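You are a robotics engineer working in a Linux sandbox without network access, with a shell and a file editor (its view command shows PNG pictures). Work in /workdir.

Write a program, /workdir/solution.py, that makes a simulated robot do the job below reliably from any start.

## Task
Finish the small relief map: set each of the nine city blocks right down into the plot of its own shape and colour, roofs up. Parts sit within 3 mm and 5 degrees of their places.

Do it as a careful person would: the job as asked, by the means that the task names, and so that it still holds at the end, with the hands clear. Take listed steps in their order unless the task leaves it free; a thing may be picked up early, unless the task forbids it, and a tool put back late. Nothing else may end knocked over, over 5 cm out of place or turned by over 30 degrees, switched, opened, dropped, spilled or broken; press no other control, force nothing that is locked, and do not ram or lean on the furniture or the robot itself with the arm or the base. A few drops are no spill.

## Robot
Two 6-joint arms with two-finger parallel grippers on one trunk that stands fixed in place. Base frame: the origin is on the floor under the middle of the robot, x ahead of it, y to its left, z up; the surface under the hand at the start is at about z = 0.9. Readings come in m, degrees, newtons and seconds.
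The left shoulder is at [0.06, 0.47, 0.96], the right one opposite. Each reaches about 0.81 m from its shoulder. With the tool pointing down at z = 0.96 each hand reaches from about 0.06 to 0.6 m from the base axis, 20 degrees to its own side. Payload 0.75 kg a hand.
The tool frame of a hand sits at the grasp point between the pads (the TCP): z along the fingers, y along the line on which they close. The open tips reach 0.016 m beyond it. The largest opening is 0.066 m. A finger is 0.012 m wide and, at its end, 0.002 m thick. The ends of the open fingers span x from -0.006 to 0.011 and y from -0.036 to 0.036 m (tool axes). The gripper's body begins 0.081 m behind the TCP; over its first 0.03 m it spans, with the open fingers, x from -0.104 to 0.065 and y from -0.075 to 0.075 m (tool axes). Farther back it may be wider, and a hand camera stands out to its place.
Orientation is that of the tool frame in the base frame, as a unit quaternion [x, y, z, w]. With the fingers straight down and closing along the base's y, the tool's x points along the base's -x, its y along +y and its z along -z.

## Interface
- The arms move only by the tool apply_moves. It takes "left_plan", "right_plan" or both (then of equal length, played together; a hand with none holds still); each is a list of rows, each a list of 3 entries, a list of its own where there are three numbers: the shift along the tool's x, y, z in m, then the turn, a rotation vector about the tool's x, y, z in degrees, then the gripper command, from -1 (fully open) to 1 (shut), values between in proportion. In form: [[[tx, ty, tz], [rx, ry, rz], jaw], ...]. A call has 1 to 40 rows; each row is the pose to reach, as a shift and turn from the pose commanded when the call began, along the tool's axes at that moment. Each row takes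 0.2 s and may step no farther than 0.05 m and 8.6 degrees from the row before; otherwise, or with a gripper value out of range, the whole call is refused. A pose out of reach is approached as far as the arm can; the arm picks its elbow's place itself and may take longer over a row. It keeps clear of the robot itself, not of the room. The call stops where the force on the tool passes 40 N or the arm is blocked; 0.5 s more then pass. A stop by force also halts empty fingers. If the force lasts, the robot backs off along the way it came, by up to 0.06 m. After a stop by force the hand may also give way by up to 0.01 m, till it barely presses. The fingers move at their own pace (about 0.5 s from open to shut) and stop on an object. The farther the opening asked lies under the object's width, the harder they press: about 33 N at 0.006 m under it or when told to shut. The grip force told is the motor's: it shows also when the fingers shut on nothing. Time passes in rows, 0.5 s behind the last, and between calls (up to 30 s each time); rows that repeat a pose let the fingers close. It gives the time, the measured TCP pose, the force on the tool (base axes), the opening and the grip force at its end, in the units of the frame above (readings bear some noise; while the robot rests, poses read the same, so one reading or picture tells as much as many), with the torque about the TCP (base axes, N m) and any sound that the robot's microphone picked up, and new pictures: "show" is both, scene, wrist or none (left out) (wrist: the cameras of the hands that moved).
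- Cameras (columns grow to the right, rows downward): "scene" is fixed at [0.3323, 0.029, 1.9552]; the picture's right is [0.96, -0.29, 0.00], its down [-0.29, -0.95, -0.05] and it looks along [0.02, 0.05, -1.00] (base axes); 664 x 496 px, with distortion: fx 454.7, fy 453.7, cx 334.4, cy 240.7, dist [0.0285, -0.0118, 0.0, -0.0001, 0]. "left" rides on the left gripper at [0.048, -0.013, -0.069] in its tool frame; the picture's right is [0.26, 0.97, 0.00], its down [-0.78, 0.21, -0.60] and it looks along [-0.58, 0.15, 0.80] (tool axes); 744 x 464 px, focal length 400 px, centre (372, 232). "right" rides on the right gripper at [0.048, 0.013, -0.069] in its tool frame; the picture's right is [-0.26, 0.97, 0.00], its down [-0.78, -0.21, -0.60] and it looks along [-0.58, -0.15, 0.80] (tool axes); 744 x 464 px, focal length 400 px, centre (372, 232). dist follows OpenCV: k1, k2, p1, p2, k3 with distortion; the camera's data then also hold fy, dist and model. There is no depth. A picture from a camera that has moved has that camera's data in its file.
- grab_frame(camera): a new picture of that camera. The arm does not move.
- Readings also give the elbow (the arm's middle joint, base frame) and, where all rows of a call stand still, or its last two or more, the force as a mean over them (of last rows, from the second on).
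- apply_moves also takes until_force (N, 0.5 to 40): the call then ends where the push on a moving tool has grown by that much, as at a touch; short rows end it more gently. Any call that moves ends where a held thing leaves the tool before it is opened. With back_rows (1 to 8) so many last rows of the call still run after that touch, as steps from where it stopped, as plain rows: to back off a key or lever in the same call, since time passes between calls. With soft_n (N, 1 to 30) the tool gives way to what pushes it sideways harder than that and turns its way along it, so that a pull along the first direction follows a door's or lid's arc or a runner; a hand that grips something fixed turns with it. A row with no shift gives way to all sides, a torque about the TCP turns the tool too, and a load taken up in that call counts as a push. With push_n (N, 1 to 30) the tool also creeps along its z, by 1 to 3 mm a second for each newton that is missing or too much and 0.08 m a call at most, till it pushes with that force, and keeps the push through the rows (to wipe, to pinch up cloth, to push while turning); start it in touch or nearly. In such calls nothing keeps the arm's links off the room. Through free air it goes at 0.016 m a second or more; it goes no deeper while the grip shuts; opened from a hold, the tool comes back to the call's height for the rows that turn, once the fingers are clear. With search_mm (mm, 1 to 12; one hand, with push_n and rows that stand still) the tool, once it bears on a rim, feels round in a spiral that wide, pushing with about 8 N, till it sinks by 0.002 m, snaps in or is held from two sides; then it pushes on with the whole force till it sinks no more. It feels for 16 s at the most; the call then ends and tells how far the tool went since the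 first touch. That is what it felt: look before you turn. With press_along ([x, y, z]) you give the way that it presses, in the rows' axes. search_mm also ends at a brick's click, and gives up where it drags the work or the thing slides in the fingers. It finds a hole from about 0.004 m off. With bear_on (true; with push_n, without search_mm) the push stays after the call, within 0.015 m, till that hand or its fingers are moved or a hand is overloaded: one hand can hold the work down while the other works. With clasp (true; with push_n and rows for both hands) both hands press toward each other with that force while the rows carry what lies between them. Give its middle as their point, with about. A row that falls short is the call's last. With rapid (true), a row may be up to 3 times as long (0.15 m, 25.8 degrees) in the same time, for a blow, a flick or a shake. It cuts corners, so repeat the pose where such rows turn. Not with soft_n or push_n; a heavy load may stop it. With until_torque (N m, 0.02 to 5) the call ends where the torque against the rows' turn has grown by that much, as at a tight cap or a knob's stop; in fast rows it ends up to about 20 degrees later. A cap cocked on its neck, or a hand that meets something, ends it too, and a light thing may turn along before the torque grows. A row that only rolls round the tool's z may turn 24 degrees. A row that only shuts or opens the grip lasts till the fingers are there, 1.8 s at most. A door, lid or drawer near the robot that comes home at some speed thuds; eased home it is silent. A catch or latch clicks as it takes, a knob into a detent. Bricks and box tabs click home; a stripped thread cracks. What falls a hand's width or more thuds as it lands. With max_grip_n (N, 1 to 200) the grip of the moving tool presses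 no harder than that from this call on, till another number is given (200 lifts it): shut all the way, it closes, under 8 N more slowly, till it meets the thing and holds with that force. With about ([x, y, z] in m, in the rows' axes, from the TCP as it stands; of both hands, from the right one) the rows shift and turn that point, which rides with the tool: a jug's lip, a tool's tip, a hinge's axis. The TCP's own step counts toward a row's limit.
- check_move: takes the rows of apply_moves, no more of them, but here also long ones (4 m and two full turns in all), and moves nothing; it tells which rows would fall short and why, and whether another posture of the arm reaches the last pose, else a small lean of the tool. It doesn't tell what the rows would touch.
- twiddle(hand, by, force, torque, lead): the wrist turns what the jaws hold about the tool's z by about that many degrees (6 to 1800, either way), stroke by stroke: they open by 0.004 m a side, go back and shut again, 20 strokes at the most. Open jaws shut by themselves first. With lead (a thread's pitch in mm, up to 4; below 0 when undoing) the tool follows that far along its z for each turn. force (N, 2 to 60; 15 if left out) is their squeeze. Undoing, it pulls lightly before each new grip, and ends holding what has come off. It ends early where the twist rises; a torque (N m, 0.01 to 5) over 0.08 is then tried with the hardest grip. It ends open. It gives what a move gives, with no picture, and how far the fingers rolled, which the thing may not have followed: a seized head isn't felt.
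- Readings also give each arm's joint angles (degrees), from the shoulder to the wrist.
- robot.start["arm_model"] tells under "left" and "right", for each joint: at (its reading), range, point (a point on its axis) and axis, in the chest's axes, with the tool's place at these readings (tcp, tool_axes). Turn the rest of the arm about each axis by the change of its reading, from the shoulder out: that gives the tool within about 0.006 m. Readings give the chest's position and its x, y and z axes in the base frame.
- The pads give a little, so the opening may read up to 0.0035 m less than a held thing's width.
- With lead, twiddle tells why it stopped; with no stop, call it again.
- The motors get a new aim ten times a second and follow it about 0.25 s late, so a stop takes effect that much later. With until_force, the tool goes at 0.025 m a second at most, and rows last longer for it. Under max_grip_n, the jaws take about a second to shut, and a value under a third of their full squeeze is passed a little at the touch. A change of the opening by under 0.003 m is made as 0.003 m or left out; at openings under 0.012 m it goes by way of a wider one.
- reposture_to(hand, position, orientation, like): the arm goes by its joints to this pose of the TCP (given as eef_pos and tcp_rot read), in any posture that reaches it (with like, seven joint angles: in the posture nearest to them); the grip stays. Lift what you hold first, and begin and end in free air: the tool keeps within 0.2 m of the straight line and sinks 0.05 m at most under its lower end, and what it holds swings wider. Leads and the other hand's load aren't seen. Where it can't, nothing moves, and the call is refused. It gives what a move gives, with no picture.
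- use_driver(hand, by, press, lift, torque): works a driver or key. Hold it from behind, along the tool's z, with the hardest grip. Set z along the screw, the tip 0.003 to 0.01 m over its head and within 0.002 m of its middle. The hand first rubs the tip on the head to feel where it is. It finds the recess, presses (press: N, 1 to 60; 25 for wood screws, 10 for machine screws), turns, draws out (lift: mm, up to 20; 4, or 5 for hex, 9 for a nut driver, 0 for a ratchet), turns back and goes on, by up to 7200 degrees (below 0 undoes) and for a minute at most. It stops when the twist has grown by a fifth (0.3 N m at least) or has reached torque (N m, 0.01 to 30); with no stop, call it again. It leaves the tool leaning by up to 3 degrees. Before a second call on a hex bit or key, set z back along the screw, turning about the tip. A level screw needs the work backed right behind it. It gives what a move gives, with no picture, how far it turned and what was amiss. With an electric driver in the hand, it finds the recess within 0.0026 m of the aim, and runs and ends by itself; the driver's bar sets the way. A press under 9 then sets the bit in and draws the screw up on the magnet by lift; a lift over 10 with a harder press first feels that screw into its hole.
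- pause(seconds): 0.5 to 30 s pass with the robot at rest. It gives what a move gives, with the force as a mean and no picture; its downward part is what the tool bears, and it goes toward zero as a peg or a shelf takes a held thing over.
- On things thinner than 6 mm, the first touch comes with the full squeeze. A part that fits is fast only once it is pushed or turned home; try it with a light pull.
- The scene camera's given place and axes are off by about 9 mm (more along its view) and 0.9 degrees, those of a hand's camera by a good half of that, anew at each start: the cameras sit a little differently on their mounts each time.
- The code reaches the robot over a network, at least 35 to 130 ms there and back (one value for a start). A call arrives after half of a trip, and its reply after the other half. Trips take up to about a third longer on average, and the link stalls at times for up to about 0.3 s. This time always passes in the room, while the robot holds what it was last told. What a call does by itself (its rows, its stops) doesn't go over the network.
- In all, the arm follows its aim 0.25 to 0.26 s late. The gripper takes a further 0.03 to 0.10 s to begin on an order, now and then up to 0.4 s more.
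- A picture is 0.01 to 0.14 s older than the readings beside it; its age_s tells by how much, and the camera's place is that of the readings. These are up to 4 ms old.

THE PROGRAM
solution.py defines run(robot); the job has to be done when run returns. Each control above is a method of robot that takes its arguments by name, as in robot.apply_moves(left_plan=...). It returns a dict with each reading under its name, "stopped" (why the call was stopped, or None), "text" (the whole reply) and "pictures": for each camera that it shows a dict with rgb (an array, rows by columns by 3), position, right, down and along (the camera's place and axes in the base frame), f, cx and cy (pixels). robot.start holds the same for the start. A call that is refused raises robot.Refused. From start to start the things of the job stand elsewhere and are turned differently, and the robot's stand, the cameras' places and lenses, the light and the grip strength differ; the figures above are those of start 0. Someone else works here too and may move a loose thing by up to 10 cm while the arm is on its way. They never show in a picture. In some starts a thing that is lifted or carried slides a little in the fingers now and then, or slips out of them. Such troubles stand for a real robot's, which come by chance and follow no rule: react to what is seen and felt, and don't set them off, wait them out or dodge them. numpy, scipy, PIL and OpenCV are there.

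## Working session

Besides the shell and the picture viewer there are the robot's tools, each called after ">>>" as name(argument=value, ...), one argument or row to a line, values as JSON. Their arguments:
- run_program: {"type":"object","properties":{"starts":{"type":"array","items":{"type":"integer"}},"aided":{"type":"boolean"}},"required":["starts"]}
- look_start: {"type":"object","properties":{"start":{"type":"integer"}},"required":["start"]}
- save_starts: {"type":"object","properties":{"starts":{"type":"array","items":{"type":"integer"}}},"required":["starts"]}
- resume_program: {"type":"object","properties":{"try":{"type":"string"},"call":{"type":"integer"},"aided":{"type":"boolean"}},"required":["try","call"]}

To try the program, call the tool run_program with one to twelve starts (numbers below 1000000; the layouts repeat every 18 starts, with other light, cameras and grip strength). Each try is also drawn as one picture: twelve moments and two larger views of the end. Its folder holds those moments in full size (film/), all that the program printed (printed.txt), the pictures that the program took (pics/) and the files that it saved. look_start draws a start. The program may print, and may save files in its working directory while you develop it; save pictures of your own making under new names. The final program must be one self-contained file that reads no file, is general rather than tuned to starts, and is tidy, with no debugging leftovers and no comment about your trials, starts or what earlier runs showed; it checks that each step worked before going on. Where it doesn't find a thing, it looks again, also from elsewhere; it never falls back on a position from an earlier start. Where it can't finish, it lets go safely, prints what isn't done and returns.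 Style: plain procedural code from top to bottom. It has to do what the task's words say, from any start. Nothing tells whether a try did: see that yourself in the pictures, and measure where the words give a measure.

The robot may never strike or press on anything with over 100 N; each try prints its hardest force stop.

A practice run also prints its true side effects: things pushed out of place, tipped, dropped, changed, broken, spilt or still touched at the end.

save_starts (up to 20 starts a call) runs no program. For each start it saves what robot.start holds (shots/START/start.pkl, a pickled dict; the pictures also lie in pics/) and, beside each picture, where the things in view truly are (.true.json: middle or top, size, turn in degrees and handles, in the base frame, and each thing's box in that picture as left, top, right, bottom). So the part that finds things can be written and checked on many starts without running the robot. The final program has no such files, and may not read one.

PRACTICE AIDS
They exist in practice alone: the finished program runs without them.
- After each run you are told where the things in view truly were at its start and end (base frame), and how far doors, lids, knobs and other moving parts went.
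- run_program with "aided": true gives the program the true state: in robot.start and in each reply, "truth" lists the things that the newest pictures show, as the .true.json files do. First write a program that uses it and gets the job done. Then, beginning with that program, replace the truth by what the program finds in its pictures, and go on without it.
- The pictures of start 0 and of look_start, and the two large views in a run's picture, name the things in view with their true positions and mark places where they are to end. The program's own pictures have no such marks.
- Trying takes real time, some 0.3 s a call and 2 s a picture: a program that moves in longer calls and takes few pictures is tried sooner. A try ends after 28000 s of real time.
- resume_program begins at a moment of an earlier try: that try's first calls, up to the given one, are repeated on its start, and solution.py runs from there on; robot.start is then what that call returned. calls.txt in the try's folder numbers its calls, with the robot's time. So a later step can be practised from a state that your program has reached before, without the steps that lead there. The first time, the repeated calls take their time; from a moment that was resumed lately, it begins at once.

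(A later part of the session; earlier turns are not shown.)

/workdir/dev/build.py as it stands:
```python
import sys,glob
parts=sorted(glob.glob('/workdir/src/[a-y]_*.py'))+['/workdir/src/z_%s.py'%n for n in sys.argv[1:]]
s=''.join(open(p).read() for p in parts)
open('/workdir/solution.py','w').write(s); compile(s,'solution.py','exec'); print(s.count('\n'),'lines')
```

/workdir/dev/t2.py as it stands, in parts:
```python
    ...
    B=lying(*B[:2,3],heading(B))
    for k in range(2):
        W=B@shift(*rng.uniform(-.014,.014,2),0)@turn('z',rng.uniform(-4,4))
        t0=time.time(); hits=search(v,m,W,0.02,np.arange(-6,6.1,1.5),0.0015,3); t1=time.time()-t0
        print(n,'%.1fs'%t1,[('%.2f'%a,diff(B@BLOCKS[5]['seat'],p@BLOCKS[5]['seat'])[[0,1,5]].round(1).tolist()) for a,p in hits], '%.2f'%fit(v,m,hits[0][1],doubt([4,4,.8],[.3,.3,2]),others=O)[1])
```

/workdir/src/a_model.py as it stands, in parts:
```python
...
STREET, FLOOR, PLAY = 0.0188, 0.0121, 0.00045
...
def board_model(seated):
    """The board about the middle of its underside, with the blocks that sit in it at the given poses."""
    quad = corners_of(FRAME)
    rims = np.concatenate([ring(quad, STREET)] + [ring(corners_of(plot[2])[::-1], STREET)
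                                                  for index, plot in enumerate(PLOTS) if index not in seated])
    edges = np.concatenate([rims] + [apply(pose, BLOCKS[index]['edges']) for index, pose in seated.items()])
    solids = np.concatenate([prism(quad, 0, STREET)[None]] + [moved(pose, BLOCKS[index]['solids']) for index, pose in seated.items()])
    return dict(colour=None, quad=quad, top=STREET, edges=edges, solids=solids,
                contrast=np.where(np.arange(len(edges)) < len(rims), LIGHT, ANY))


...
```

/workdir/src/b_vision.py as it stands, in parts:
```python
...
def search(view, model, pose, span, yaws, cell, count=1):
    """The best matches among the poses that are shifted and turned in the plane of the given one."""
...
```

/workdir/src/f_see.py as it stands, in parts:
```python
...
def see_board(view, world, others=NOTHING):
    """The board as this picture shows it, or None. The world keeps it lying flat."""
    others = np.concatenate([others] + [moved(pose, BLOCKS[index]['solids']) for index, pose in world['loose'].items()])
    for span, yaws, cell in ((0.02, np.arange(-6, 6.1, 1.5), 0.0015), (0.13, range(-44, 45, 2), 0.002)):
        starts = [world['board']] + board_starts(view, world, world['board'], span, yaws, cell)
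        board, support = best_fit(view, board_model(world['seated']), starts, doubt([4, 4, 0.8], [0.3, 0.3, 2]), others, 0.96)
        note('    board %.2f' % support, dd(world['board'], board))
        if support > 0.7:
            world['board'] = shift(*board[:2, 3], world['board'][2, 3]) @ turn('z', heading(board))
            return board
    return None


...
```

```bash
cd /workdir && python - <<'EOF'
import re
s=open('dev/t2.py').read()
s=s.replace("hits=search(v,m,W,0.02,np.arange(-6,6.1,1.5),0.0015,3)","hits=search(v,m,W,0.02,np.arange(-6,6.1,0.6),0.0012,1)").replace("for k in range(2)","for k in range(4)")
open('dev/t2.py','w').write(s)
EOF
python dev/t2.py
```

```text
574 0.5s [('0.32', [-0.5, 1.0, -0.1])] 0.74
574 0.5s [('0.29', [1.5, -0.8, 0.3])] 0.75
574 0.5s [('0.30', [-0.6, -1.1, -0.3])] 0.74
574 0.5s [('0.26', [-1.7, -1.4, -0.4])] 0.75
598 0.5s [('0.26', [-1.3, 2.2, 0.0])] 0.71
598 0.5s [('0.26', [1.8, -2.1, -0.3])] 0.71
598 0.5s [('0.29', [0.6, 0.8, -0.2])] 0.72
598 0.5s [('0.27', [1.6, -1.0, -0.0])] 0.72
644 0.5s [('0.30', [-0.6, -0.2, -0.2])] 0.69
644 0.5s [('0.28', [-2.0, -1.1, 0.0])] 0.68
644 0.5s [('0.30', [-0.5, 0.2, -0.5])] 0.69
644 0.5s [('0.30', [-1.0, 0.0, 0.3])] 0.69
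667 0.4s [('0.29', [0.4, -1.7, 0.5])] 0.71
667 0.5s [('0.30', [0.8, -0.8, -0.2])] 0.70
667 0.5s [('0.29', [0.3, -0.0, -0.3])] 0.71
667 0.5s [('0.25', [-1.2, 0.3, -0.2])] 0.70
688 0.5s [('0.26', [2.0, -1.1, -0.1])] 0.73
688 0.5s [('0.28', [1.6, -1.4, -0.5])] 0.74
688 0.5s [('0.28', [0.3, 1.7, -0.4])] 0.74
688 0.5s [('0.24', [-0.8, 0.8, -0.6])] 0.73
716 0.5s [('0.33', [0.3, 0.7, -0.3])] 0.69
716 0.5s [('0.32', [-0.3, 0.5, 0.2])] 0.69
716 0.5s [('0.29', [0.9, -2.1, 0.1])] 0.73
716 0.5s [('0.28', [1.2, -0.7, -0.2])] 0.69
759 0.6s [('0.26', [0.7, -2.3, -0.6])] 0.66
759 0.6s [('0.30', [0.5, -0.3, -0.2])] 0.66
759 0.6s [('0.27', [-3.1, 0.3, -0.3])] 0.68
759 0.6s [('0.30', [-0.1, 0.0, -0.7])] 0.66
799 0.5s [('0.30', [0.2, -0.7, -0.1])] 0.74
799 0.5s [('0.27', [-1.5, 1.4, -0.6])] 0.74
799 0.5s [('0.27', [-1.1, -2.5, 0.3])] 0.73
799 0.5s [('0.27', [-0.9, -2.3, -0.5])] 0.74
```

```bash
cd /workdir && python - <<'EOF'
s=open('src/a_model.py').read()
s=s.replace("return dict(colour=None, quad=quad, top=STREET, edges=edges, solids=solids,","return dict(colour=None, quad=quad, top=FLOOR + 0.021 if seated else STREET, edges=edges, solids=solids,")
open('src/a_model.py','w').write(s)
s=open('src/f_see.py').read()
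s=s.replace("np.arange(-6, 6.1, 1.5), 0.0015)","np.arange(-6, 6.1, 1.0), 0.0015)").replace("if support > 0.7:\n            world['board']","if support > 0.55:\n            world['board']")
open('src/f_see.py','w').write(s)
s=open('dev/t2.py').read()
s=s.replace("np.arange(-6,6.1,0.6),0.0012,1)","np.arange(-6,6.1,1.0),0.0015,1)").replace("range(4)","range(2)")
open('dev/t2.py','w').write(s)
EOF
python dev/t2.py; python dev/build.py dev
```

```text
574 0.3s [('0.30', [1.2, 0.1, 0.3])] 0.74
574 0.3s [('0.26', [0.5, -0.6, 0.3])] 0.74
598 0.3s [('0.26', [0.0, -0.3, -0.7])] 0.72
598 0.3s [('0.22', [-0.4, 0.7, 0.0])] 0.71
644 0.2s [('0.26', [0.6, -0.0, -0.2])] 0.69
644 0.2s [('0.23', [-0.0, 0.5, -0.7])] 0.69
667 0.2s [('0.28', [0.5, -0.8, 0.2])] 0.70
667 0.2s [('0.24', [0.1, -0.4, -0.8])] 0.71
688 0.2s [('0.24', [0.0, -0.5, -0.0])] 0.73
688 0.3s [('0.23', [0.1, 0.6, 0.2])] 0.73
716 0.3s [('0.28', [0.9, -0.9, -0.9])] 0.70
716 0.3s [('0.29', [0.2, -0.1, 0.5])] 0.69
759 0.3s [('0.27', [0.2, -0.2, -0.5])] 0.66
759 0.3s [('0.29', [0.5, -0.1, -0.4])] 0.66
799 0.3s [('0.28', [-0.3, 0.2, 0.1])] 0.74
799 0.3s [('0.25', [0.3, -0.3, -0.0])] 0.74
1362 lines
```

>>> run_program(
  starts=[1,2,4,7],
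)

```text
start 1: the program ran to its end; ended at 851 s after 464 calls; force stops 0; side effects: none; picture: runs/009_start1/film.png
truly, at the start (base frame, m): small map board middle [0.447, -0.104, 0.909], turned 10.0 degrees; orange city block middle [0.617, -0.274, 0.912], turned 96.0 degrees; grey city block middle [0.524, 0.078, 0.913], turned -146.0 degrees; pink city block middle [0.388, -0.278, 0.912], turned -152.0 degrees; pink city block middle [0.392, 0.186, 0.912], turned 64.0 degrees; orange city block middle [0.363, -0.418, 0.912], turned -7.0 degrees; grey city block middle [0.522, 0.207, 0.913], turned -19.0 degrees; grey city block middle [0.463, -0.407, 0.912], turned 78.0 degrees; pink city block middle [0.368, 0.044, 0.913], turned -179.0 degrees; orange city block middle [0.51, -0.261, 0.912], turned -16.0 degrees
truly, at the end (base frame, m): small map board middle [0.451, -0.101, 0.909], turned 9.0 degrees; orange city block middle [0.394, -0.165, 0.924], turned 9.0 degrees; grey city block middle [0.451, -0.154, 0.925], turned 9.0 degrees; pink city block middle [0.517, -0.139, 0.924], turned 9.0 degrees; pink city block middle [0.385, -0.11, 0.924], turned 9.0 degrees; orange city block middle [0.447, -0.101, 0.924], turned 9.0 degrees; grey city block middle [0.51, -0.092, 0.925], turned 9.0 degrees; grey city block middle [0.383, -0.054, 0.924], turned 9.0 degrees; pink city block middle [0.44, -0.05, 0.925], turned 9.0 degrees; orange city block middle [0.502, -0.041, 0.924], turned 9.0 degrees
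All nine blocks sit in their plots.

start 2: the program ran to its end; ended at 741 s after 436 calls; force stops 0; side effects: none; picture: runs/009_start2/film.png
truly, at the start (base frame, m): small map board middle [0.401, -0.159, 0.909], turned -91.0 degrees; orange city block middle [0.481, -0.477, 0.912], turned 102.0 degrees; grey city block middle [0.493, 0.023, 0.913], turned -31.0 degrees; pink city block middle [0.328, -0.343, 0.912], turned -165.0 degrees; pink city block middle [0.318, 0.15, 0.912], turned -7.0 degrees; orange city block middle [0.314, -0.443, 0.912], turned -1.0 degrees; grey city block middle [0.469, 0.121, 0.913], turned 147.0 degrees; grey city block middle [0.406, -0.443, 0.912], turned 93.0 degrees; pink city block middle [0.311, 0.037, 0.913], turned -99.0 degrees; orange city block middle [0.473, -0.342, 0.912], turned 8.0 degrees; water glass middle [0.674, -0.195, 0.98], turned -90.0 degrees
truly, at the end (base frame, m): small map board middle [0.394, -0.163, 0.909], turned -91.0 degrees; orange city block middle [0.34, -0.095, 0.924], turned -92.0 degrees; grey city block middle [0.341, -0.153, 0.925], turned -91.0 degrees; pink city block middle [0.344, -0.221, 0.924], turned -91.0 degrees; pink city block middle [0.396, -0.098, 0.924], turned -91.0 degrees; orange city block middle [0.395, -0.16, 0.924], turned -91.0 degrees; grey city block middle [0.392, -0.222, 0.925], turned -91.0 degrees; grey city block middle [0.452, -0.105, 0.924], turned -91.0 degrees; pink city block middle [0.447, -0.162, 0.925], turned -91.0 degrees; orange city block middle [0.443, -0.225, 0.924], turned -91.0 degrees
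All nine blocks sit in their plots.

start 4: the program ran to its end; ended at 757 s after 405 calls; force stops 0; side effects: none; picture: runs/009_start4/film.png
truly, at the start (base frame, m): small map board middle [0.39, -0.1, 0.909], turned -90.0 degrees; orange city block middle [0.624, -0.301, 0.912], turned 109.0 degrees; grey city block middle [0.422, 0.076, 0.913], turned 18.0 degrees; pink city block middle [0.329, -0.276, 0.912], turned 14.0 degrees; pink city block middle [0.331, 0.182, 0.912], turned 135.0 degrees; orange city block middle [0.324, -0.382, 0.912], turned 3.0 degrees; grey city block middle [0.437, 0.198, 0.913], turned -111.0 degrees; grey city block middle [0.406, -0.425, 0.912], turned 98.0 degrees; pink city block middle [0.305, 0.073, 0.913], turned 56.0 degrees; orange city block middle [0.526, -0.281, 0.912], turned -21.0 degrees; yellow paint dish middle [0.631, -0.412, 0.918], turned 70.0 degrees; test sheet middle [0.66, 0.11, 0.9], its own corners [[0.56, 0.262, 0.9], [0.55, -0.035, 0.9], [0.76, -0.042, 0.9], [0.77, 0.255, 0.902]], 100% lying open
truly, at the end (base frame, m): small map board middle [0.394, -0.093, 0.909], turned -91.0 degrees; orange city block middle [0.34, -0.026, 0.924], turned -91.0 degrees; grey city block middle [0.341, -0.084, 0.925], turned -91.0 degrees; pink city block middle [0.345, -0.151, 0.924], turned -91.0 degrees; pink city block middle [0.397, -0.027, 0.924], turned -91.0 degrees; orange city block middle [0.395, -0.089, 0.924], turned -91.0 degrees; grey city block middle [0.393, -0.153, 0.925], turned -91.0 degrees; grey city block middle [0.452, -0.035, 0.924], turned -91.0 degrees; pink city block middle [0.446, -0.092, 0.925], turned -91.0 degrees; orange city block middle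 [0.444, -0.154, 0.924], turned -91.0 degrees
All nine blocks sit in their plots.

start 7: the program ran to its end; ended at 627 s after 340 calls; force stops 0; side effects: none; picture: runs/009_start7/film.png
truly, at the start (base frame, m): small map board middle [0.368, -0.145, 0.909], turned -86.0 degrees; orange city block middle [0.575, -0.35, 0.912], turned 118.0 degrees; grey city block middle [0.456, 0.08, 0.913], turned -40.0 degrees; pink city block middle [0.331, -0.319, 0.912], turned -155.0 degrees; pink city block middle [0.339, 0.147, 0.912], turned -64.0 degrees; orange city block middle [0.32, -0.425, 0.912], turned 4.0 degrees; grey city block middle [0.465, 0.177, 0.913], turned 171.0 degrees; grey city block middle [0.418, -0.456, 0.912], turned 59.0 degrees; pink city block middle [0.305, 0.03, 0.913], turned 168.0 degrees; orange city block middle [0.541, -0.259, 0.912], turned -18.0 degrees; test sheet middle [0.66, 0.06, 0.9], its own corners [[0.56, 0.212, 0.9], [0.55, -0.085, 0.9], [0.76, -0.092, 0.9], [0.77, 0.204, 0.902]], 100% lying open; water glass middle [0.674, -0.195, 0.98], turned -90.0 degrees
truly, at the end (base frame, m): small map board middle [0.367, -0.145, 0.909], turned -86.0 degrees; orange city block middle [0.308, -0.084, 0.924], turned -86.0 degrees; grey city block middle [0.314, -0.141, 0.925], turned -86.0 degrees; pink city block middle [0.323, -0.208, 0.924], turned -86.0 degrees; pink city block middle [0.363, -0.08, 0.924], turned -86.0 degrees; orange city block middle [0.368, -0.143, 0.924], turned -86.0 degrees; grey city block middle [0.371, -0.204, 0.925], turned -86.0 degrees; grey city block middle [0.419, -0.082, 0.924], turned -86.0 degrees; pink city block middle [0.419, -0.14, 0.925], turned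 -86.0 degrees; orange city block middle [0.422, -0.201, 0.924], turned -86.0 degrees
All nine blocks sit in their plots.
```

```bash
cd /workdir && cp solution.py dev/sol_v2.py && cat runs/009_start7/notes.txt | cut -c1-150
```

```text
[3] scene board 1.00 [-129.54 -129.89    0.41   -0.      0.01  -86.07]
[5]     view 0.92 fingers 0.88 [  1.5   16.68 -18.96  -4.45   0.83   2.91]
[8]     view 0.99 fingers 0.98 [ -3.27  21.44 -17.66  -2.31   2.51   3.46]
[10]     view 0.98 fingers 0.94 [ -0.76  23.98 -18.01  -3.65   0.4    3.55]
[12]     view 0.96 fingers 0.93 [ -1.9   29.02 -17.14  -3.5    0.38   4.01]
[14]     view 0.96 fingers 0.90 [ -1.06  25.2  -17.75  -3.69   0.37   3.64]
[17]     view 1.00 fingers 0.99 [ 10.56   3.01 -10.12  -1.94   3.73  -3.5 ]
[20]     view 1.00 fingers 0.90 [15.62  5.79  0.43 -3.2   3.1  -5.36]
[23]     view 0.91 fingers 0.83 [10.31  2.61 -0.82 -4.38  5.01 -4.38]
[26]     view 0.99 fingers 1.00 [14.19 12.76  1.59 -1.89  1.92 -4.89]
[28]     view 1.00 fingers 0.91 [12.14 13.93  8.8  -3.6   2.71 -4.91]
[29] calibration {'left': array([-1.64,  0.27, -0.77,  2.02, -2.53,  2.24,  0.71,  0.09,  0.11]), 'right': array([ 1.32,  0.49, -0.35, -4.06,  0.25, -
[30] scene board 1.00 [-19.03 -16.66   0.39  -0.01   0.01   0.12]
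[30]   scene block 8 1.55 [ 0.33 -0.32] -155.49553381553923
[30]   scene block 2 1.48 [ 0.55 -0.26] -17.337441208227364
[30]   scene block 6 1.38 [ 0.58 -0.36] 117.57637056596008
[30]   scene block 0 1.38 [ 0.41 -0.46] 60.23686050045601
[30]   scene block 3 1.36 [0.33 0.15] -65.07421182293349
[30]   scene block 4 1.34 [ 0.32 -0.43] 3.61357793950871
[30]   scene block 1 1.34 [0.3  0.03] 167.62489415623702
[30]   scene block 7 1.31 [0.45 0.07] -38.57883210539424
[30]   scene block 5 1.24 [0.46 0.17] 172.38370107617078
[30] === block 8 right True 0.0 [0.17 0.  ] seated []
[32]     block 8 1.00 [ 0.3   0.86  0.1  -0.25 -0.64  0.76]
[32]    lead [-2.98 -1.16 -2.48  0.56 -0.38  0.12]
[34]    at grasp [ 1.19  0.66 -0.51 -0.27 -0.02  0.09] 0.016
[35]    width 50.4 51.1
[37]     held 0.89 [-0.58 -0.78 -0.02 -0.38  0.48  0.01]
[39]     held 0.90 [ 0.01 -0.08 -0.   -0.05  0.03 -0.02]
[39]     board 0.94 [-0.64 -0.32 -0.19 -0.23  0.13  0.15]
[39]    rel [-6.12 -0.35 56.37 -0.02  0.3  -0.3 ] F [-6.1, -7.7, -2.5]
[39]   corner 3 4.3
[43]     held 0.91 [-0.02  0.04 -0.01  0.17 -0.04  0.03]
[43]     board 0.95 [ 0.2   0.38 -0.06 -0.08 -0.01 -0.05]
[43]    rel [ 3.43 -2.06 15.49 -5.21 -5.1   0.06] F [-0.9, 1.1, 2.7]
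[43]    above [-0.   -0.23  0.27  0.01 -0.16  0.03  0.06 -0.2   0.31]
[49]     held 0.91 [ 0.06 -0.03  0.04 -0.08 -0.11 -0.  ]
[49]     board 0.92 [-0.8   1.29  0.07 -0.08  0.06 -0.27]
[49]    rel [-0.63  0.33  8.02 -4.65 -4.22  0.01] F [-3.0, -2.5, -4.9]
[49]    snug [-0.18 -0.37] [3.33 8.06 8.61]
[53]     held 0.90 [-0.05  0.01 -0.01  0.01  0.14  0.01]
[53]     board 0.92 [-1.46  1.23 -0.04 -0.08  0.07  0.03]
[53]    rel [-0.4  -0.02  3.93 -4.38 -3.66 -0.1 ] F [-0.6, -2.4, 5.6]
[53]    deep [ 0.08 -0.26] [-0.26  3.8   4.6 ] yaw 0.04
[56]     block 8 0.98 [-0.5   0.19 -0.06  0.21  0.05  0.02]
[56]     board 0.96 [-0.05 -0.33 -0.16 -0.23  0.04 -0.04]
[56]    released [-0.42  0.53 -0.1   0.36  0.08  0.05]
[56] === block 2 right True 0.0 [0.17 0.  ] seated [8]
[58]     block 2 0.96 [ 0.58 -0.   -1.19 -0.21 -0.15 -0.35]
[58]    lead [ 0.36 -0.32 -4.23 -0.22  0.78 -0.38]
[63]    at grasp [-0.23  0.25  0.49  0.35  0.32 -0.01] 0.016
[64]    width 47.3 48.5
[66]     held 0.90 [-0.12 -0.17  0.5   0.05  0.17 -0.01]
[68]     held 0.93 [-0.01  0.03 -0.14 -0.22 -0.04 -0.01]
[68]     board 0.99 [-0.25 -0.34 -0.11 -0.15  0.07  0.02]
[68]    rel [-5.06  0.28 53.44 -0.88  0.18  0.17] F [8.7, 5.8, -0.3]
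[68]   corner 3 5.0
[71]     held 0.93 [-0.05  0.01 -0.04  0.    0.06  0.04]
[71]     board 0.89 [-0.1  -0.12 -0.32 -0.19  0.06 -0.05]
[71]    rel [ 4.28 -2.25 16.83 -4.91 -4.84  0.06] F [3.2, 1.2, 3.3]
[71]    above [ 0.44 -0.03  1.74  0.45  0.05  1.65  0.5   0.    1.76]
[79]     held 0.91 [ 0.07 -0.02  0.07 -0.   -0.16  0.02]
[79]     board 0.92 [-0.29  0.56 -0.26 -0.21  0.03  0.12]
[79]    rel [-0.69  0.27  7.19 -4.4  -3.92 -0.11] F [0.9, -0.1, -5.5]
[79]    snug [-0.17 -0.36] [2.64 7.45 7.88]
[84]     held 0.90 [-0.03 -0.   -0.01 -0.    0.06  0.02]
[84]     board 0.88 [-0.77  1.02  0.04 -0.18  0.08  0.38]
[84]    rel [-0.28 -0.11  4.45 -4.12 -3.59 -0.4 ] F [3.2, 1.2, 4.5]
[84]    deep [-0.02  0.02] [0.24 4.66 5.1 ] yaw -0.27
[87]     block 2 0.96 [-0.48 -0.34 -0.61 -0.4   0.   -0.18]
[87]     board 0.97 [ 0.08 -0.39  0.16 -0.21  0.02 -0.03]
[87]    released [-0.58  0.08 -0.76 -0.36  0.06 -0.15]
[87] === block 6 right True 0.0 [0.17 0.  ] seated [2, 8]
[89]     block 6 0.93 [-0.69 -1.59 -1.76  0.15 -0.18  0.18]
[89]    lead [ 0.69 -0.13 -8.19  0.62  0.94 -0.2 ]
[97]    at grasp [ 0.66  1.22 -0.23 -0.    0.25  0.09] 0.016
[98]    width 35.6 36.2
[100]     held 0.88 [0.14 1.2  0.04 0.32 0.1  0.65]
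[102]     held 0.89 [ 0.07  0.23 -0.08  0.95  0.29 -0.02]
[102]     board 0.99 [ 0.91  0.19  0.43  0.04 -0.02 -0.01]
[102]    rel [ 4.42 -1.01 52.62  0.48 -0.23  0.04] F [7.9, 9.8, 1.3]
[102]   corner 2 3.2
[106]     held 0.84 [ 0.03 -0.17 -0.09 -0.33 -0.09  0.11]
[106]     board 0.98 [-0.22 -0.02  0.15 -0.02 -0.07  0.22]
[106]    rel [-3.66 -2.4  16.11 -6.31  5.24  0.09] F [-0.6, -1.1, 3.4]
[106]    above [0.45 0.38 1.18 0.51 0.39 1.45 0.45 0.32 1.14]
[114]     held 0.86 [-0.08  0.16  0.14  0.27  0.17 -0.09]
[114]     board 0.98 [ 0.74  0.14  0.37  0.03 -0.16 -0.01]
[114]    rel [ 0.82  1.04  8.14 -5.01  3.2  -0.14] F [1.6, 3.3, -4.9]
[114]    snug [-0.31 -0.71] [4.53 9.18 8.3 ]
[119]     held 0.88 [ 0.16 -0.21 -0.21 -0.5  -0.28 -0.02]
[119]     board 0.97 [ 0.07  0.23  0.25  0.02 -0.18  0.01]
[119]    rel [ 0.82  0.37  4.05 -5.09  2.19  0.02] F [-2.9, -0.8, 4.2]
[119]    deep [-0.55 -0.16] [1.   5.33 3.77] yaw -0.08
[122]     block 6 0.86 [ 0.79  1.92 -0.19  0.87  1.28 -0.46]
[122]     board 0.98 [ 0.47  0.81  0.2   0.09 -0.07 -0.24]
[122]    released [ 0.54  0.83 -0.2   0.8   1.17 -0.22]
[122] === block 0 right True 0.0 [0.17 0.  ] seated [2, 6, 8]
[125]     block 0 0.99 [-0.41 -1.08 -1.14  0.14  0.15 -1.22]
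[125]    lead [ 0.96 -1.99 -4.73  1.06  0.29  0.04]
[128]    at grasp [-0.41 -0.1  -0.14 -0.17  0.17  0.05] 0.016
[129]    width 36.4 36.5
[131]     held 0.94 [ 0.53 -0.06  0.18  0.42 -0.22  0.06]
[133]     held 0.85 [ 0.    0.17  0.08  0.51  0.22 -0.04]
[133]     board 0.92 [-0.51 -0.65 -0.54  0.03 -0.05  0.03]
[133]    rel [ 5.48 -1.56 55.03 -0.09  0.33  0.12] F [-7.9, -8.2, -2.8]
[133]   corner 2 4.2
[137]     held 0.86 [-0.03  0.06  0.01  0.12  0.09  0.05]
[137]     board 0.85 [-0.14  0.06 -0.07 -0.05  0.03  0.01]
[137]    rel [-5.4  -3.04 14.75 -5.52  4.95  0.08] F [-1.6, -1.3, 2.8]
[137]    above [-0.66 -0.73 -0.01 -0.59 -0.75  0.18 -0.66 -0.81  0.06]
[143]     held 0.85 [ 0.03 -0.08 -0.09 -0.17  0.01 -0.05]
[143]     board 0.90 [ 0.55 -0.23 -0.27 -0.02  0.01 -0.27]
[143]    rel [ 0.83  0.54  7.13 -4.8   2.72  0.12] F [2.1, 2.7, -0.5]
[143]    snug [-0.29 -0.49] [3.84 8.44 7.18]
[148]     held 0.82 [-0.01  0.01  0.   -0.   -0.02  0.01]
[148]     board 0.95 [ 2.15 -0.14 -0.11  0.05 -0.12  0.16]
[148]    rel [ 0.37  0.16  3.31 -4.73  2.33  0.25] F [-11.2, -6.1, -1.4]
[148]    deep [-0.06 -0.21] [0.31 4.67 3.18] yaw 0.15
[151]     block 0 0.91 [ 1.04  1.82 -0.9   0.23  0.89 -0.4 ]
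[151]     board 0.91 [ 0.    0.94 -0.36 -0.03 -0.04 -0.21]
[151]    released [ 0.8   0.63 -0.67  0.3   0.81 -0.19]
[151] === block 4 right True 0.0 [0.17 0.  ] seated [0, 2, 6, 8]
[153]     block 4 0.99 [ 1.04 -2.04 -0.61  0.33  0.33 -0.18]
[153]    lead [ 0.74 -2.99 -3.56  0.97 -0.64  0.16]
[158]    at grasp [-0.55  0.21 -0.55 -0.14 -0.27 -0.07] 0.016
[159]    width 46.0 46.6
[161]     held 0.95 [ 0.18  0.4   0.89  0.98 -0.12  0.23]
[163]     held 0.87 [ 0.1  -0.11 -0.21 -0.43  0.2  -0.12]
[163]     board 0.91 [ 0.13  0.32 -0.18  0.04 -0.12  0.11]
[163]    rel [ 6.61 -1.15 56.23 -0.8   0.63  0.05] F [-7.9, -7.7, -2.3]
[163]   corner 2 3.6
[167]     held 0.86 [-0.08  0.1   0.19  0.32 -0.03  0.09]
[167]     board 0.87 [-0.39 -0.2  -0.08  0.13  0.01 -0.08]
[167]    rel [-3.7  -2.82 13.81 -5.61  4.06  0.45] F [-1.9, -3.1, 1.6]
[167]    above [ 0.24 -0.55 -0.7   0.53 -0.76 -0.95  0.14 -1.24 -1.42]
[176]     held 0.89 [ 0.05  0.01 -0.02  0.03 -0.1   0.02]
[176]     board 0.85 [ 0.47  0.18 -0.13  0.09 -0.    0.  ]
[176]    rel [ 0.87  0.64  7.15 -5.15  2.65 -0.08] F [-0.5, 1.0, 0.8]
[176]    snug [-0.47 -0.49] [3.58 8.4  6.83]
[181]     held 0.91 [ 0.02  0.02  0.01  0.09 -0.11  0.02]
[181]     board 0.85 [-0.1   0.28 -0.12  0.04 -0.01  0.06]
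[181]    rel [ 0.7   0.27  3.87 -5.01  2.23  0.07] F [-0.1, 2.7, 5.4]
[181]    deep [-0.43 -0.24] [0.66 5.2  3.33] yaw -0.03
[184]     block 4 0.97 [ 0.86  0.06 -0.23  0.76  0.79 -0.19]
[184]     board 0.90 [ 0.36 -0.69 -0.13  0.04 -0.11 -0.13]
[184]    released [ 0.51  0.74 -0.21  0.76  0.89 -0.06]
[184] === block 1 right True 0.0 [0.17 0.  ] seated [0, 2, 4, 6, 8]
[187]     block 1 0.90 [ 0.64  1.39  0.52 -0.42 -0.16  0.62]
[187]    lead [-0.28  0.9  -2.11  0.27  0.13 -0.38]
[191]    at grasp [-0.36  0.9   0.54  0.34 -0.04 -0.06] 0.016
[192]    width 42.3 43.1
[194]     held 0.80 [ 0.13  0.87  0.22  0.26 -0.06  0.97]
[196]     held 0.82 [-0.01 -0.05 -0.01  0.26  0.21  0.05]
[196]     board 0.90 [-0.07  0.09 -0.6   0.01  0.03 -0.07]
[196]    rel [ 4.12  0.46 52.85 -0.43  0.05  0.43] F [12.1, 7.4, 0.9]
[196]   corner 1 3.9
[200]     held 0.85 [ 0.    0.07  0.16  0.14 -0.16  0.04]
[200]     board 0.85 [-0.06 -0.29 -0.27  0.02  0.21  0.09]
[200]    rel [-4.12  3.04 15.54  5.45  3.45 -0.24] F [1.0, -0.4, 3.5]
[200]    above [-0.12  0.23  1.47 -0.12  0.6   1.02  0.05  0.35  1.26]
[209]     held 0.85 [-0.01  0.03  0.03  0.04  0.04 -0.03]
[209]     board 0.87 [ 0.87 -1.13  0.   -0.05  0.23 -0.58]
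[209]    rel [ 0.56 -0.73  7.46  4.03  1.55  0.53] F [2.1, 2.0, -6.6]
[209]    snug [-0.22 -0.51] [4.91 7.57 8.79]
[214]     held 0.83 [ 0.13 -0.11 -0.05 -0.29 -0.35 -0.05]
[214]     board 0.86 [ 0.12  0.07 -0.34  0.05  0.19  0.09]
[214]    rel [ 0.34  0.    2.25  3.43  1.27 -0.21] F [2.9, 3.8, 8.7]
[214]    deep [-0.06 -0.18] [0.1  2.32 3.39] yaw -0.17
[217]     block 1 0.93 [ 0.49 -0.85  0.31 -1.07  0.01 -0.21]
[217]     board 0.74 [-0.22 -0.14 -0.07  0.04  0.08 -0.01]
[217]    released [ 0.73 -0.71  0.05 -1.06  0.13 -0.2 ]
[217] === block 7 left True 1.2 [0.57 0.  ] seated [0, 1, 2, 4, 6, 8]
[220]     block 7 0.96 [ 6.11  1.36  1.79  0.15  0.3  -1.23]
[220]    lead [ 2.45  1.14 -0.9  -0.05  0.54  0.59]
[223]    at grasp [-0.57 -0.58  0.43 -0.05 -0.16 -0.  ] 0.016
[224]    width 42.4 43.4
[226]     held 0.91 [-0.59  0.69 -0.28  0.72  0.39  0.15]
[229]     held 0.88 [-0.15  0.13  0.07  0.27  0.25  0.04]
[229]     board 0.77 [ 0.84 -0.04  0.09 -0.03  0.08 -0.4 ]
[229]    rel [-18.83  -1.09  45.8    0.48   0.7    0.35] F [-7.3, 14.7, -2.8]
[229]   corner 0 4.0
[232]     held 0.88 [ 0.05  0.09  0.06  0.17 -0.09  0.03]
[232]     board 0.72 [ 0.49  0.07 -0.05 -0.06 -0.   -0.17]
[232]    rel [ 4.02  2.86 16.36  6.52 -4.26  0.19] F [6.2, -11.1, 0.5]
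[232]    above [0.17 0.53 1.37 0.02 0.56 1.64 0.16 0.77 1.44]
[241]     held 0.85 [ 0.01 -0.08 -0.16 -0.15  0.04 -0.05]
[241]     board 0.74 [-1.43 -0.84 -0.23 -0.06  0.1   0.04]
[241]    rel [-0.98 -0.2   7.74  4.53 -2.3  -0.24] F [1.7, -5.4, -4.2]
[241]    snug [-0.93  0.1 ] [4.54 8.67 7.81]
[246]     held 0.86 [ 0.03 -0.12 -0.08 -0.34 -0.04 -0.01]
[246]     board 0.74 [-1.79 -0.63 -0.19 -0.09  0.15  0.1 ]
[246]    rel [-0.95 -0.16  5.17  3.74 -1.95 -0.18] F [0.0, 1.1, 3.6]
[246]    deep [-0.88  0.06] [2.49 5.91 5.26] yaw -0.24
[249]     block 7 0.90 [-0.9  -1.61  0.37 -0.84  0.32 -0.31]
[249]     board 0.64 [-0.09 -1.13  0.09 -0.08 -0.08 -0.23]
[249]    released [-0.54 -0.51  0.14 -0.85  0.54 -0.09]
[249] === block 3 right True 1.6 [0.64 0.  ] seated [0, 1, 2, 4, 6, 7, 8]
[252]     block 3 0.89 [ 0.86 -1.92  0.27  0.24 -0.11  0.92]
[252]    lead [ 0.9   1.33 -2.01  0.49  0.27  0.51]
[259]    at grasp [-1.21 -0.1  -0.01  0.19  0.46  0.06] 0.016
[260]    width 52.5 49.7
[262]     held 0.94 [ 0.09 -0.29 -0.45  0.13 -0.49 -0.23]
[264]     held 0.91 [-0.02 -0.02  0.09  0.01  0.16  0.04]
[264]     board 0.73 [-1.37 -0.8  -0.65  0.05 -0.    0.37]
[264]    rel [  7.66 -18.11  48.38  -0.44  -0.43  -0.19] F [4.8, 10.8, 0.5]
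[264]   corner 1 4.9
[268]     held 0.93 [-0.04  0.03 -0.02  0.04  0.07 -0.01]
[268]     board 0.67 [0.05 0.18 0.38 0.02 0.03 0.14]
[268]    rel [-2.86  1.41 14.35  3.72  6.1  -0.1 ] F [0.1, -0.3, 1.1]
[268]    above [ 0.21 -0.61 -0.68  0.19 -0.47 -0.82  0.28 -0.54 -1.13]
[274]     held 0.92 [ 0.    0.02 -0.    0.07 -0.02 -0.01]
[274]     board 0.64 [ 0.68 -0.59  0.41 -0.02  0.02  0.71]
[274]    rel [ 0.83  0.14  8.03  3.4   4.45 -0.8 ] F [5.2, 6.1, -2.0]
[274]    snug [-0.25 -0.23] [3.84 8.07 8.52]
[278]     held 0.92 [-0.05 -0.01  0.04  0.03  0.11  0.04]
[278]     board 0.67 [ 1.42 -0.76  0.29 -0.07  0.04  0.23]
[278]    rel [ 0.46  0.01  3.67  2.55  3.69 -0.28] F [0.7, 1.3, 4.0]
[278]    deep [-0.11 -0.19] [0.31 3.84 3.95] yaw -0.20
[281]     block 3 0.97 [ 2.27 -0.64 -0.04  0.15  0.09  0.14]
[281]     board 0.86 [ 2.44 -0.62  0.39 -0.01  0.2   0.14]
[281]    released [-0.21  0.16 -0.33  0.09 -0.07  0.01]
[281] === block 5 left False 4.0 [0.17 0.  ] seated [0, 1, 2, 3, 4, 6, 7, 8]
[284]     block 5 0.99 [-4.86  2.28  2.37  0.1  -0.06 -1.73]
[284]    lead [-1.69 -0.64 -5.12  0.13 -0.77 -0.07]
[287]    at grasp [-0.63 -0.08 -0.58 -0.08  0.58  0.15] 0.016
[288]    width 33.5 33.4
[290]     held 0.89 [-0.28 -0.18 -0.21 -0.47 -0.24 -0.02]
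[290]   put down [0.31 0.02 0.9 ] 0.0
[292]     held 0.92 [-0.07  0.16  0.09  0.79  0.29  0.01]
[298]    down [ 0.44 -0.21  1.7   0.43  0.09 -0.17]
[300] === block 5 right True 0.0 [0.17 0.  ] seated [0, 1, 2, 3, 4, 6, 7, 8]
[303]     block 5 0.99 [-4.27  0.27  0.79 -0.04 -0.45 -0.04]
[303]    lead [ 1.19 -0.06 -2.7   0.46  0.22  0.  ]
[308]    at grasp [-0.37  0.22 -0.52  0.57  0.16 -0.08] 0.016
[309]    width 33.5 33.4
[311]     held 0.90 [-0.02 -0.39 -0.06 -0.65  0.45  0.38]
[313]     held 0.88 [ 0.02  0.04 -0.07 -0.06 -0.08 -0.06]
[313]     board 0.91 [-0.37  0.91 -0.26 -0.2   0.03  0.13]
[313]    rel [-6.44 -3.26 54.52 -0.46  0.15 -0.11] F [7.2, 7.7, 1.1]
[313]   corner 0 3.4
[318]     held 0.87 [ 0.04 -0.02  0.16 -0.01  0.08 -0.04]
[318]     board 0.79 [-0.05  0.07 -0.11 -0.06 -0.1  -0.04]
[318]    rel [ 4.39  2.79 14.75  5.9  -4.02  0.11] F [0.1, 1.2, 3.7]
[318]    above [-0.19 -0.06  0.29 -0.24  0.02 -0.06 -0.19  0.11  0.04]
[326]     held 0.88 [-0.1   0.05 -0.14  0.06  0.04  0.03]
[326]     board 0.76 [-1.55  0.71 -0.12 -0.02 -0.1  -0.03]
[326]    rel [-0.67 -0.91  7.7   4.17 -2.44 -0.02] F [0.7, -1.2, -1.2]
[326]    snug [-0.11 -0.72] [4.61 8.45 8.18]
[331]     held 0.91 [-0.08  0.37 -0.11  0.92  0.17 -0.03]
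[331]     board 0.77 [ 0.1  -0.27 -0.21 -0.06 -0.15 -0.06]
[331]    rel [-0.63 -0.14  3.28  4.8  -1.89  0.07] F [1.5, -3.5, 6.2]
[331]    deep [-0.45  0.  ] [0.36 4.39 3.33] yaw -0.01
[334]     block 5 0.96 [-0.76 -0.53 -0.1   0.42  0.18  0.02]
[334]     board 0.83 [-0.09 -0.35 -0.19 -0.25  0.02 -0.03]
[334]    released [-0.71 -0.19  0.06  0.61  0.01  0.05]
[336]     board 0.88 [ 0.33  0.05  0.13  0.07 -0.03 -0.15]
[336]     block 0 0.93 [ 0.29  0.69 -0.51  0.12  0.12 -0.02]
[336]     block 1 0.96 [ 0.34 -0.45  0.17 -0.05  0.17  0.14]
[336]     block 3 0.96 [-0.15 -0.05  0.09 -0.12  0.16 -0.01]
[336]     block 4 0.97 [ 0.7   0.78 -0.17  0.91  0.14  0.12]
[336]     block 6 0.98 [ 0.82  0.75  0.32  0.6  -0.25  0.  ]
[336]     block 7 0.95 [-0.64 -0.4   0.22 -0.08  0.06 -0.07]
[336]     block 8 0.98 [-0.67 -0.1   0.39  0.21  0.72  0.16]
[339]     board 0.90 [ 0.36  0.28 -0.05 -0.13 -0.1   0.  ]
[339]     block 2 0.94 [-0.86  0.11 -0.76 -0.83  0.21  0.06]
[339]     block 5 0.92 [-0.49 -0.35  0.26 -0.21 -0.57  0.3 ]
```

View /workdir/runs/009_start1/film.png

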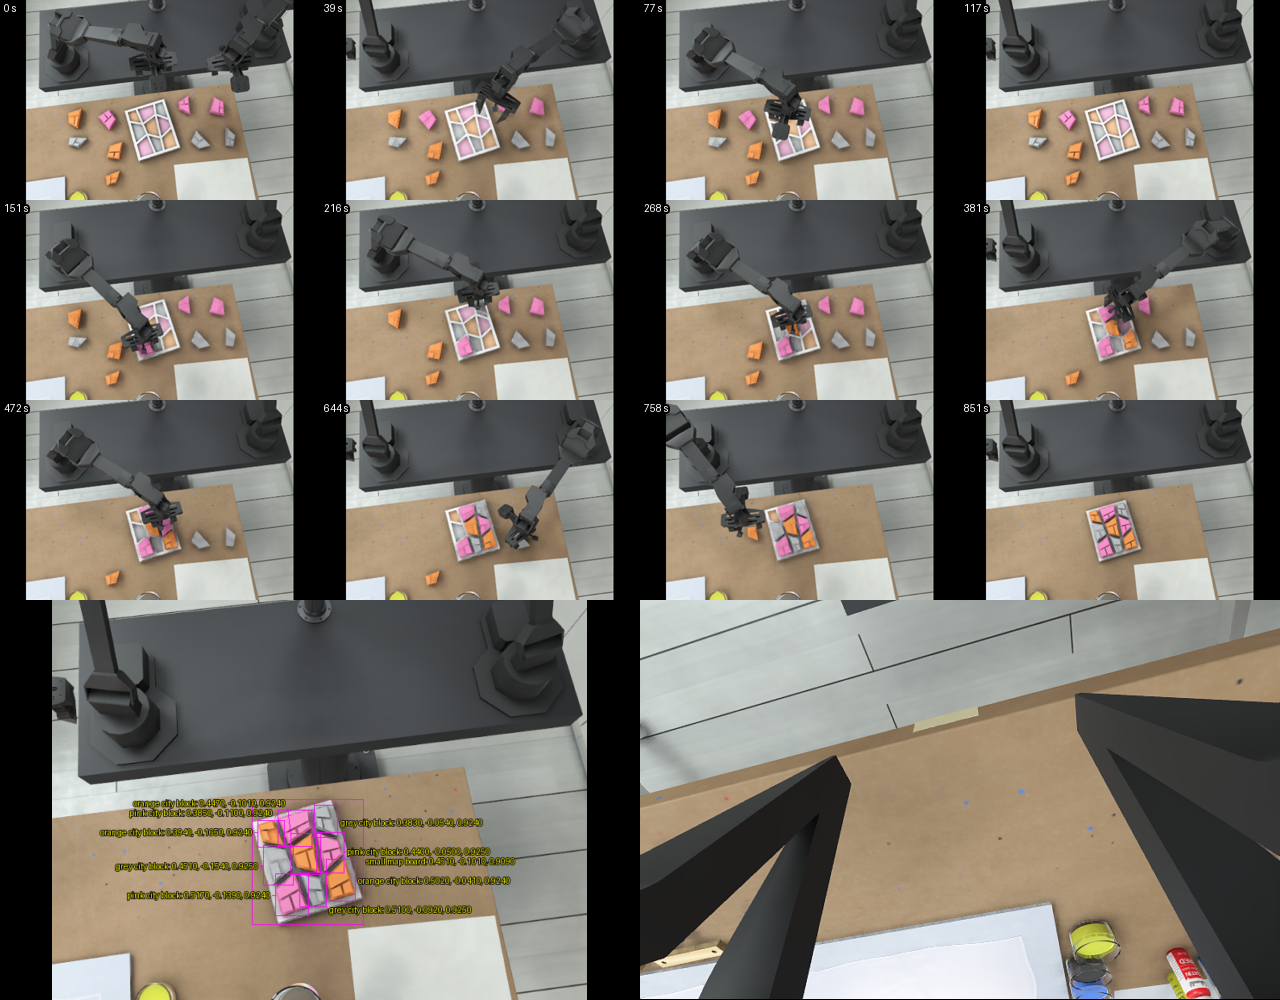

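```bash
cd /workdir && cat > dev/summ.py <<'EOF'
import sys,re,glob
import numpy as np
def nums(l): return [float(x) for x in re.findall(r'-?\d+\.?\d*',l.split(']',1)[1])]
for pat in sys.argv[1:]:
  for f in sorted(glob.glob(f'/workdir/runs/{pat}*/notes.txt')):
    L=open(f).read().split('\n'); print('#####',f.split('/')[-2]); cur=''; bs=[];hs=[]
    for l in L:
        if not l.startswith('['): continue
        n=l.split(']')[0][1:]; t=l.split(']',1)[1].strip() if ']' in l else ''
        if t.startswith('==='):
            w=t.split(); cur+=f'\n [{n}] b{w[2]} {w[3][0]} {"plot" if w[4]=="True" else "STOP"} {w[5]}:'
        elif t.startswith('corner'): cur+=' c'+t.split()[1]
        elif t.startswith('above'): cur+=' a'
        elif t.startswith('snug'): cur+=' s'
        elif t.startswith('deep'): cur+=' d'
        elif t.startswith('released'):
            v=nums(l); cur+=' R' if v[2]<1.5 and max(abs(v[0]),abs(v[1]))<1.6 else f' R!{v}'
        elif t.startswith('put down'): cur+=' putdown'
        elif t.startswith('held'):
            v=nums(l); hs.append(v[0])
            if v[0]<0.78 or max(map(abs,v[1:4]))>2.5 or max(map(abs,v[4:]))>3: cur+=f' <{n} held {v}>'
        elif t.startswith('board'):
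            v=nums(l); bs.append(v[0])
            if v[0]<0.6 or max(map(abs,v[1:4]))>5: cur+=f' <{n} board {v}>'
        elif t.startswith('block'):
            v=nums(l)
            if v[1]<0.8 or max(map(abs,v[2:5]))>9: cur+=f' <{n} block {v}>'
        elif t.startswith('at grasp'):
            v=nums(l)
            if max(map(abs,v[:3]))>2.2: cur+=f' <{n} at grasp {v}>'
        elif t.startswith('width'):
            v=nums(l)
            if abs(v[0]-v[1])>3.5: cur+=f' <{n} width {v}>'
        elif t.startswith('view'):
            v=nums(l)
            if v[0]<0.8: cur+=f' <{n} view {v[:2]}>'
        elif t.startswith('calibration'): cur+=' calib '+' '.join(l.split()[-2:])[:20]
        elif t.startswith('scene block'):
            if int(n)>60 or nums(l)[1]<1.1: cur+=f' <{n} {t[:40]}>'
        elif t.startswith('scene board'): cur+=f' <{n} {t[:16]}>'
        elif t.startswith(('rel','lead','down')): pass
        else: cur+=f' <{n} {t[:110]}>'
    print(cur); print(' min board %.2f held %.2f'%(min(bs+[9]),min(hs+[9])))
EOF
python dev/summ.py 009
```

```text
##### 009_start1
 <3 scene board 0.97> calib 0.7150114245484541 1 <29 scene board 0.97>
 [29] b8 r plot 0.0: c3 a s d R
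 [56] b0 r plot 0.0: c2 a <82 held [0.76, -0.06, -0.12, 0.18, -0.21, 0.49, 0.13]> s <85 held [0.73, 0.67, 0.04, -0.23, 0.08, -2.71, 0.02]> <85 held [0.72, 0.66, 0.04, -0.15, 0.19, -2.49, 0.08]> <85 held [0.72, 0.27, 0.32, -0.7, 0.58, -2.35, 0.23]> <87 held [0.75, 0.71, 0.03, -0.17, 0.06, -2.66, 0.02]> c3 <91 held [0.73, -0.41, 0.34, -0.61, 0.56, 0.13, 0.24]> <91 held [0.72, -0.51, 0.4, -0.72, 0.65, 0.2, 0.3]> <91 held [0.72, -0.51, 0.4, -0.72, 0.65, 0.2, 0.3]> c2 <97 held [0.76, 0.04, -0.05, -0.0, -0.1, -0.12, 0.04]> a <103 held [0.76, -0.03, -0.07, 0.12, -0.1, 0.32, 0.09]> s <107 held [0.77, 0.55, 0.02, -0.18, -0.02, -2.28, -0.07]> d R
 [110] b4 r plot 0.0: c2 a s d R
 [141] b2 r plot 0.6: c3 a s d R
 [174] b3 l plot 1.5: c1 a s d R
 [207] b1 l STOP 4.0: putdown
 [223] b1 r plot 0.0: c0 a s d d R
 [262] b5 l STOP 4.2: putdown
 [279] b5 r plot 0.1: c0 <304 board [0.5, -0.16, -0.16, 0.61, -0.15, 0.22, 0.07]> <304 board [0.47, 0.36, -0.83, 0.26, 0.06, 0.13, 0.63]> c0 <311 board [0.52, 0.83, -0.67, 0.34, 0.07, 0.26, 0.67]> <311 board [0.52, 0.83, -0.67, 0.34, 0.07, 0.26, 0.67]> c1 a <327 board [0.59, 0.89, -0.24, 0.46, -0.16, 0.08, 0.19]> s <332 board [0.59, 0.7, -0.72, 0.76, -0.33, 0.09, 0.3]> d R
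 [335] b7 l STOP 8.6: putdown
 [353] b7 r plot 0.0: c0 a <380 held [0.76, 0.47, -0.88, -0.36, -2.12, -0.79, -0.54]> s d R
 [388] b6 r STOP 8.6: <397 held [0.9, 0.39, 1.27, 2.55, -0.24, -1.35, 0.99]> putdown
 [405] b6 r plot 0.0: c2 a s <435 board [0.56, 0.48, 1.31, 0.22, -0.05, 0.03, 0.21]> d c2 a s d R
 min board 0.47 held 0.72
##### 009_start2
 <3 scene board 0.98> calib 0.6724540011086161 8 <26 scene board 0.98>
 [26] b2 r plot 0.0: c3 a s <63 held [0.86, -1.0, -0.03, 0.77, 0.12, 3.94, 0.23]> d d c2 a s <86 held [0.76, -0.09, 0.1, 0.16, 0.17, -0.0, 0.11]> d R
 [89] b8 r plot 0.0: c3 a s c1 a s d d R
 [137] b4 r plot 0.0: c2 a s d R
 [171] b0 r plot 0.0: c2 a s d R
 [201] b6 r plot 0.0: c2 a s <229 held [0.8, 1.09, 0.22, -0.17, 0.51, -3.99, 0.02]> d <234 held [0.87, 0.94, 0.14, -0.37, 0.68, -3.46, 0.24]> d c0 a s d R
 [255] b1 r plot 0.3: <257 block [1.0, 0.2, -5.06, 11.56, -0.05, 0.01, -0.0, -15.55]> <261 hunt 1 0.97 (array([0.37, 0.06, 0.9 ]), 0)> <261 hunt 3 0.41 (array([0.32, 0.14, 0.9 ]), 1)> <261 hunt 5 0.47 (array([ 0.35, -0.06,  0.9 ]), 1)> <261 hunt 7 0.26 (array([0.21, 0.04, 0.9 ]), 1)>
 [261] b1 r plot 0.6: c0 a s d R
 [294] b3 r plot 1.2: c1 a s d d R
 [327] b7 l plot 1.6: c0 a s c1 a s d R
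 [381] b5 l STOP 4.1: putdown <393 held [0.74, -0.04, -0.24, -0.06, -0.23, -0.03, -0.04]>
 [398] b5 r plot 0.0: <409 held [0.77, 0.01, -0.49, -0.1, -0.09, 0.63, 0.73]> c0 a s d R
 min board 0.65 held 0.74
##### 009_start4
 <3 scene board 0.98> calib 0.4764694379373367 1 <30 scene board 0.98>
 [30] b8 r plot 0.0: c3 a s d R
 [59] b4 r plot 0.0: c2 a s d d R
 [98] b2 r plot 0.0: c3 a s d R
 [129] b0 r plot 0.2: c2 a s d R
 [159] b7 l plot 0.4: <162 block [7.0, 0.09, -11.57, -4.53, -0.04, 0.02, 0.01, -14.51]> <165 hunt 1 0.43 (array([0.35, 0.18, 0.9 ]), 2)> <165 hunt 3 0.45 (array([0.34, 0.17, 0.9 ]), 5)> <165 hunt 5 0.52 (array([0.4 , 0.14, 0.9 ]), 1)> <165 hunt 6 -1.00 None> <165 hunt 7 0.99 (array([0.38, 0.13, 0.9 ]), 0)>
 [165] b7 l plot 0.6: c0 a s d d R
 [202] b3 l plot 0.7: c1 a s c0 a s d R
 [247] b1 l plot 2.0: c1 a s d R
 [283] b5 l STOP 4.0: putdown
 [304] b5 r plot 0.0: c0 a s d R
 [343] b6 r STOP 8.6: putdown
 [367] b6 l plot 0.0: c2 a s d R
 min board 0.68 held 0.78
##### 009_start7
 <3 scene board 1.00> calib 0.9554242545764251 1 <30 scene board 1.00>
 [30] b8 r plot 0.0: c3 a s d R
 [56] b2 r plot 0.0: c3 a s d R
 [87] b6 r plot 0.0: c2 a s d R
 [122] b0 r plot 0.0: c2 a s d R
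 [151] b4 r plot 0.0: c2 a s d R
 [184] b1 r plot 0.0: c1 a s d R
 [217] b7 l plot 1.2: c0 a s d R
 [249] b3 r plot 1.6: c1 a s d R
 [281] b5 l STOP 4.0: putdown
 [300] b5 r plot 0.0: c0 a s d R
 min board 0.64 held 0.80
```

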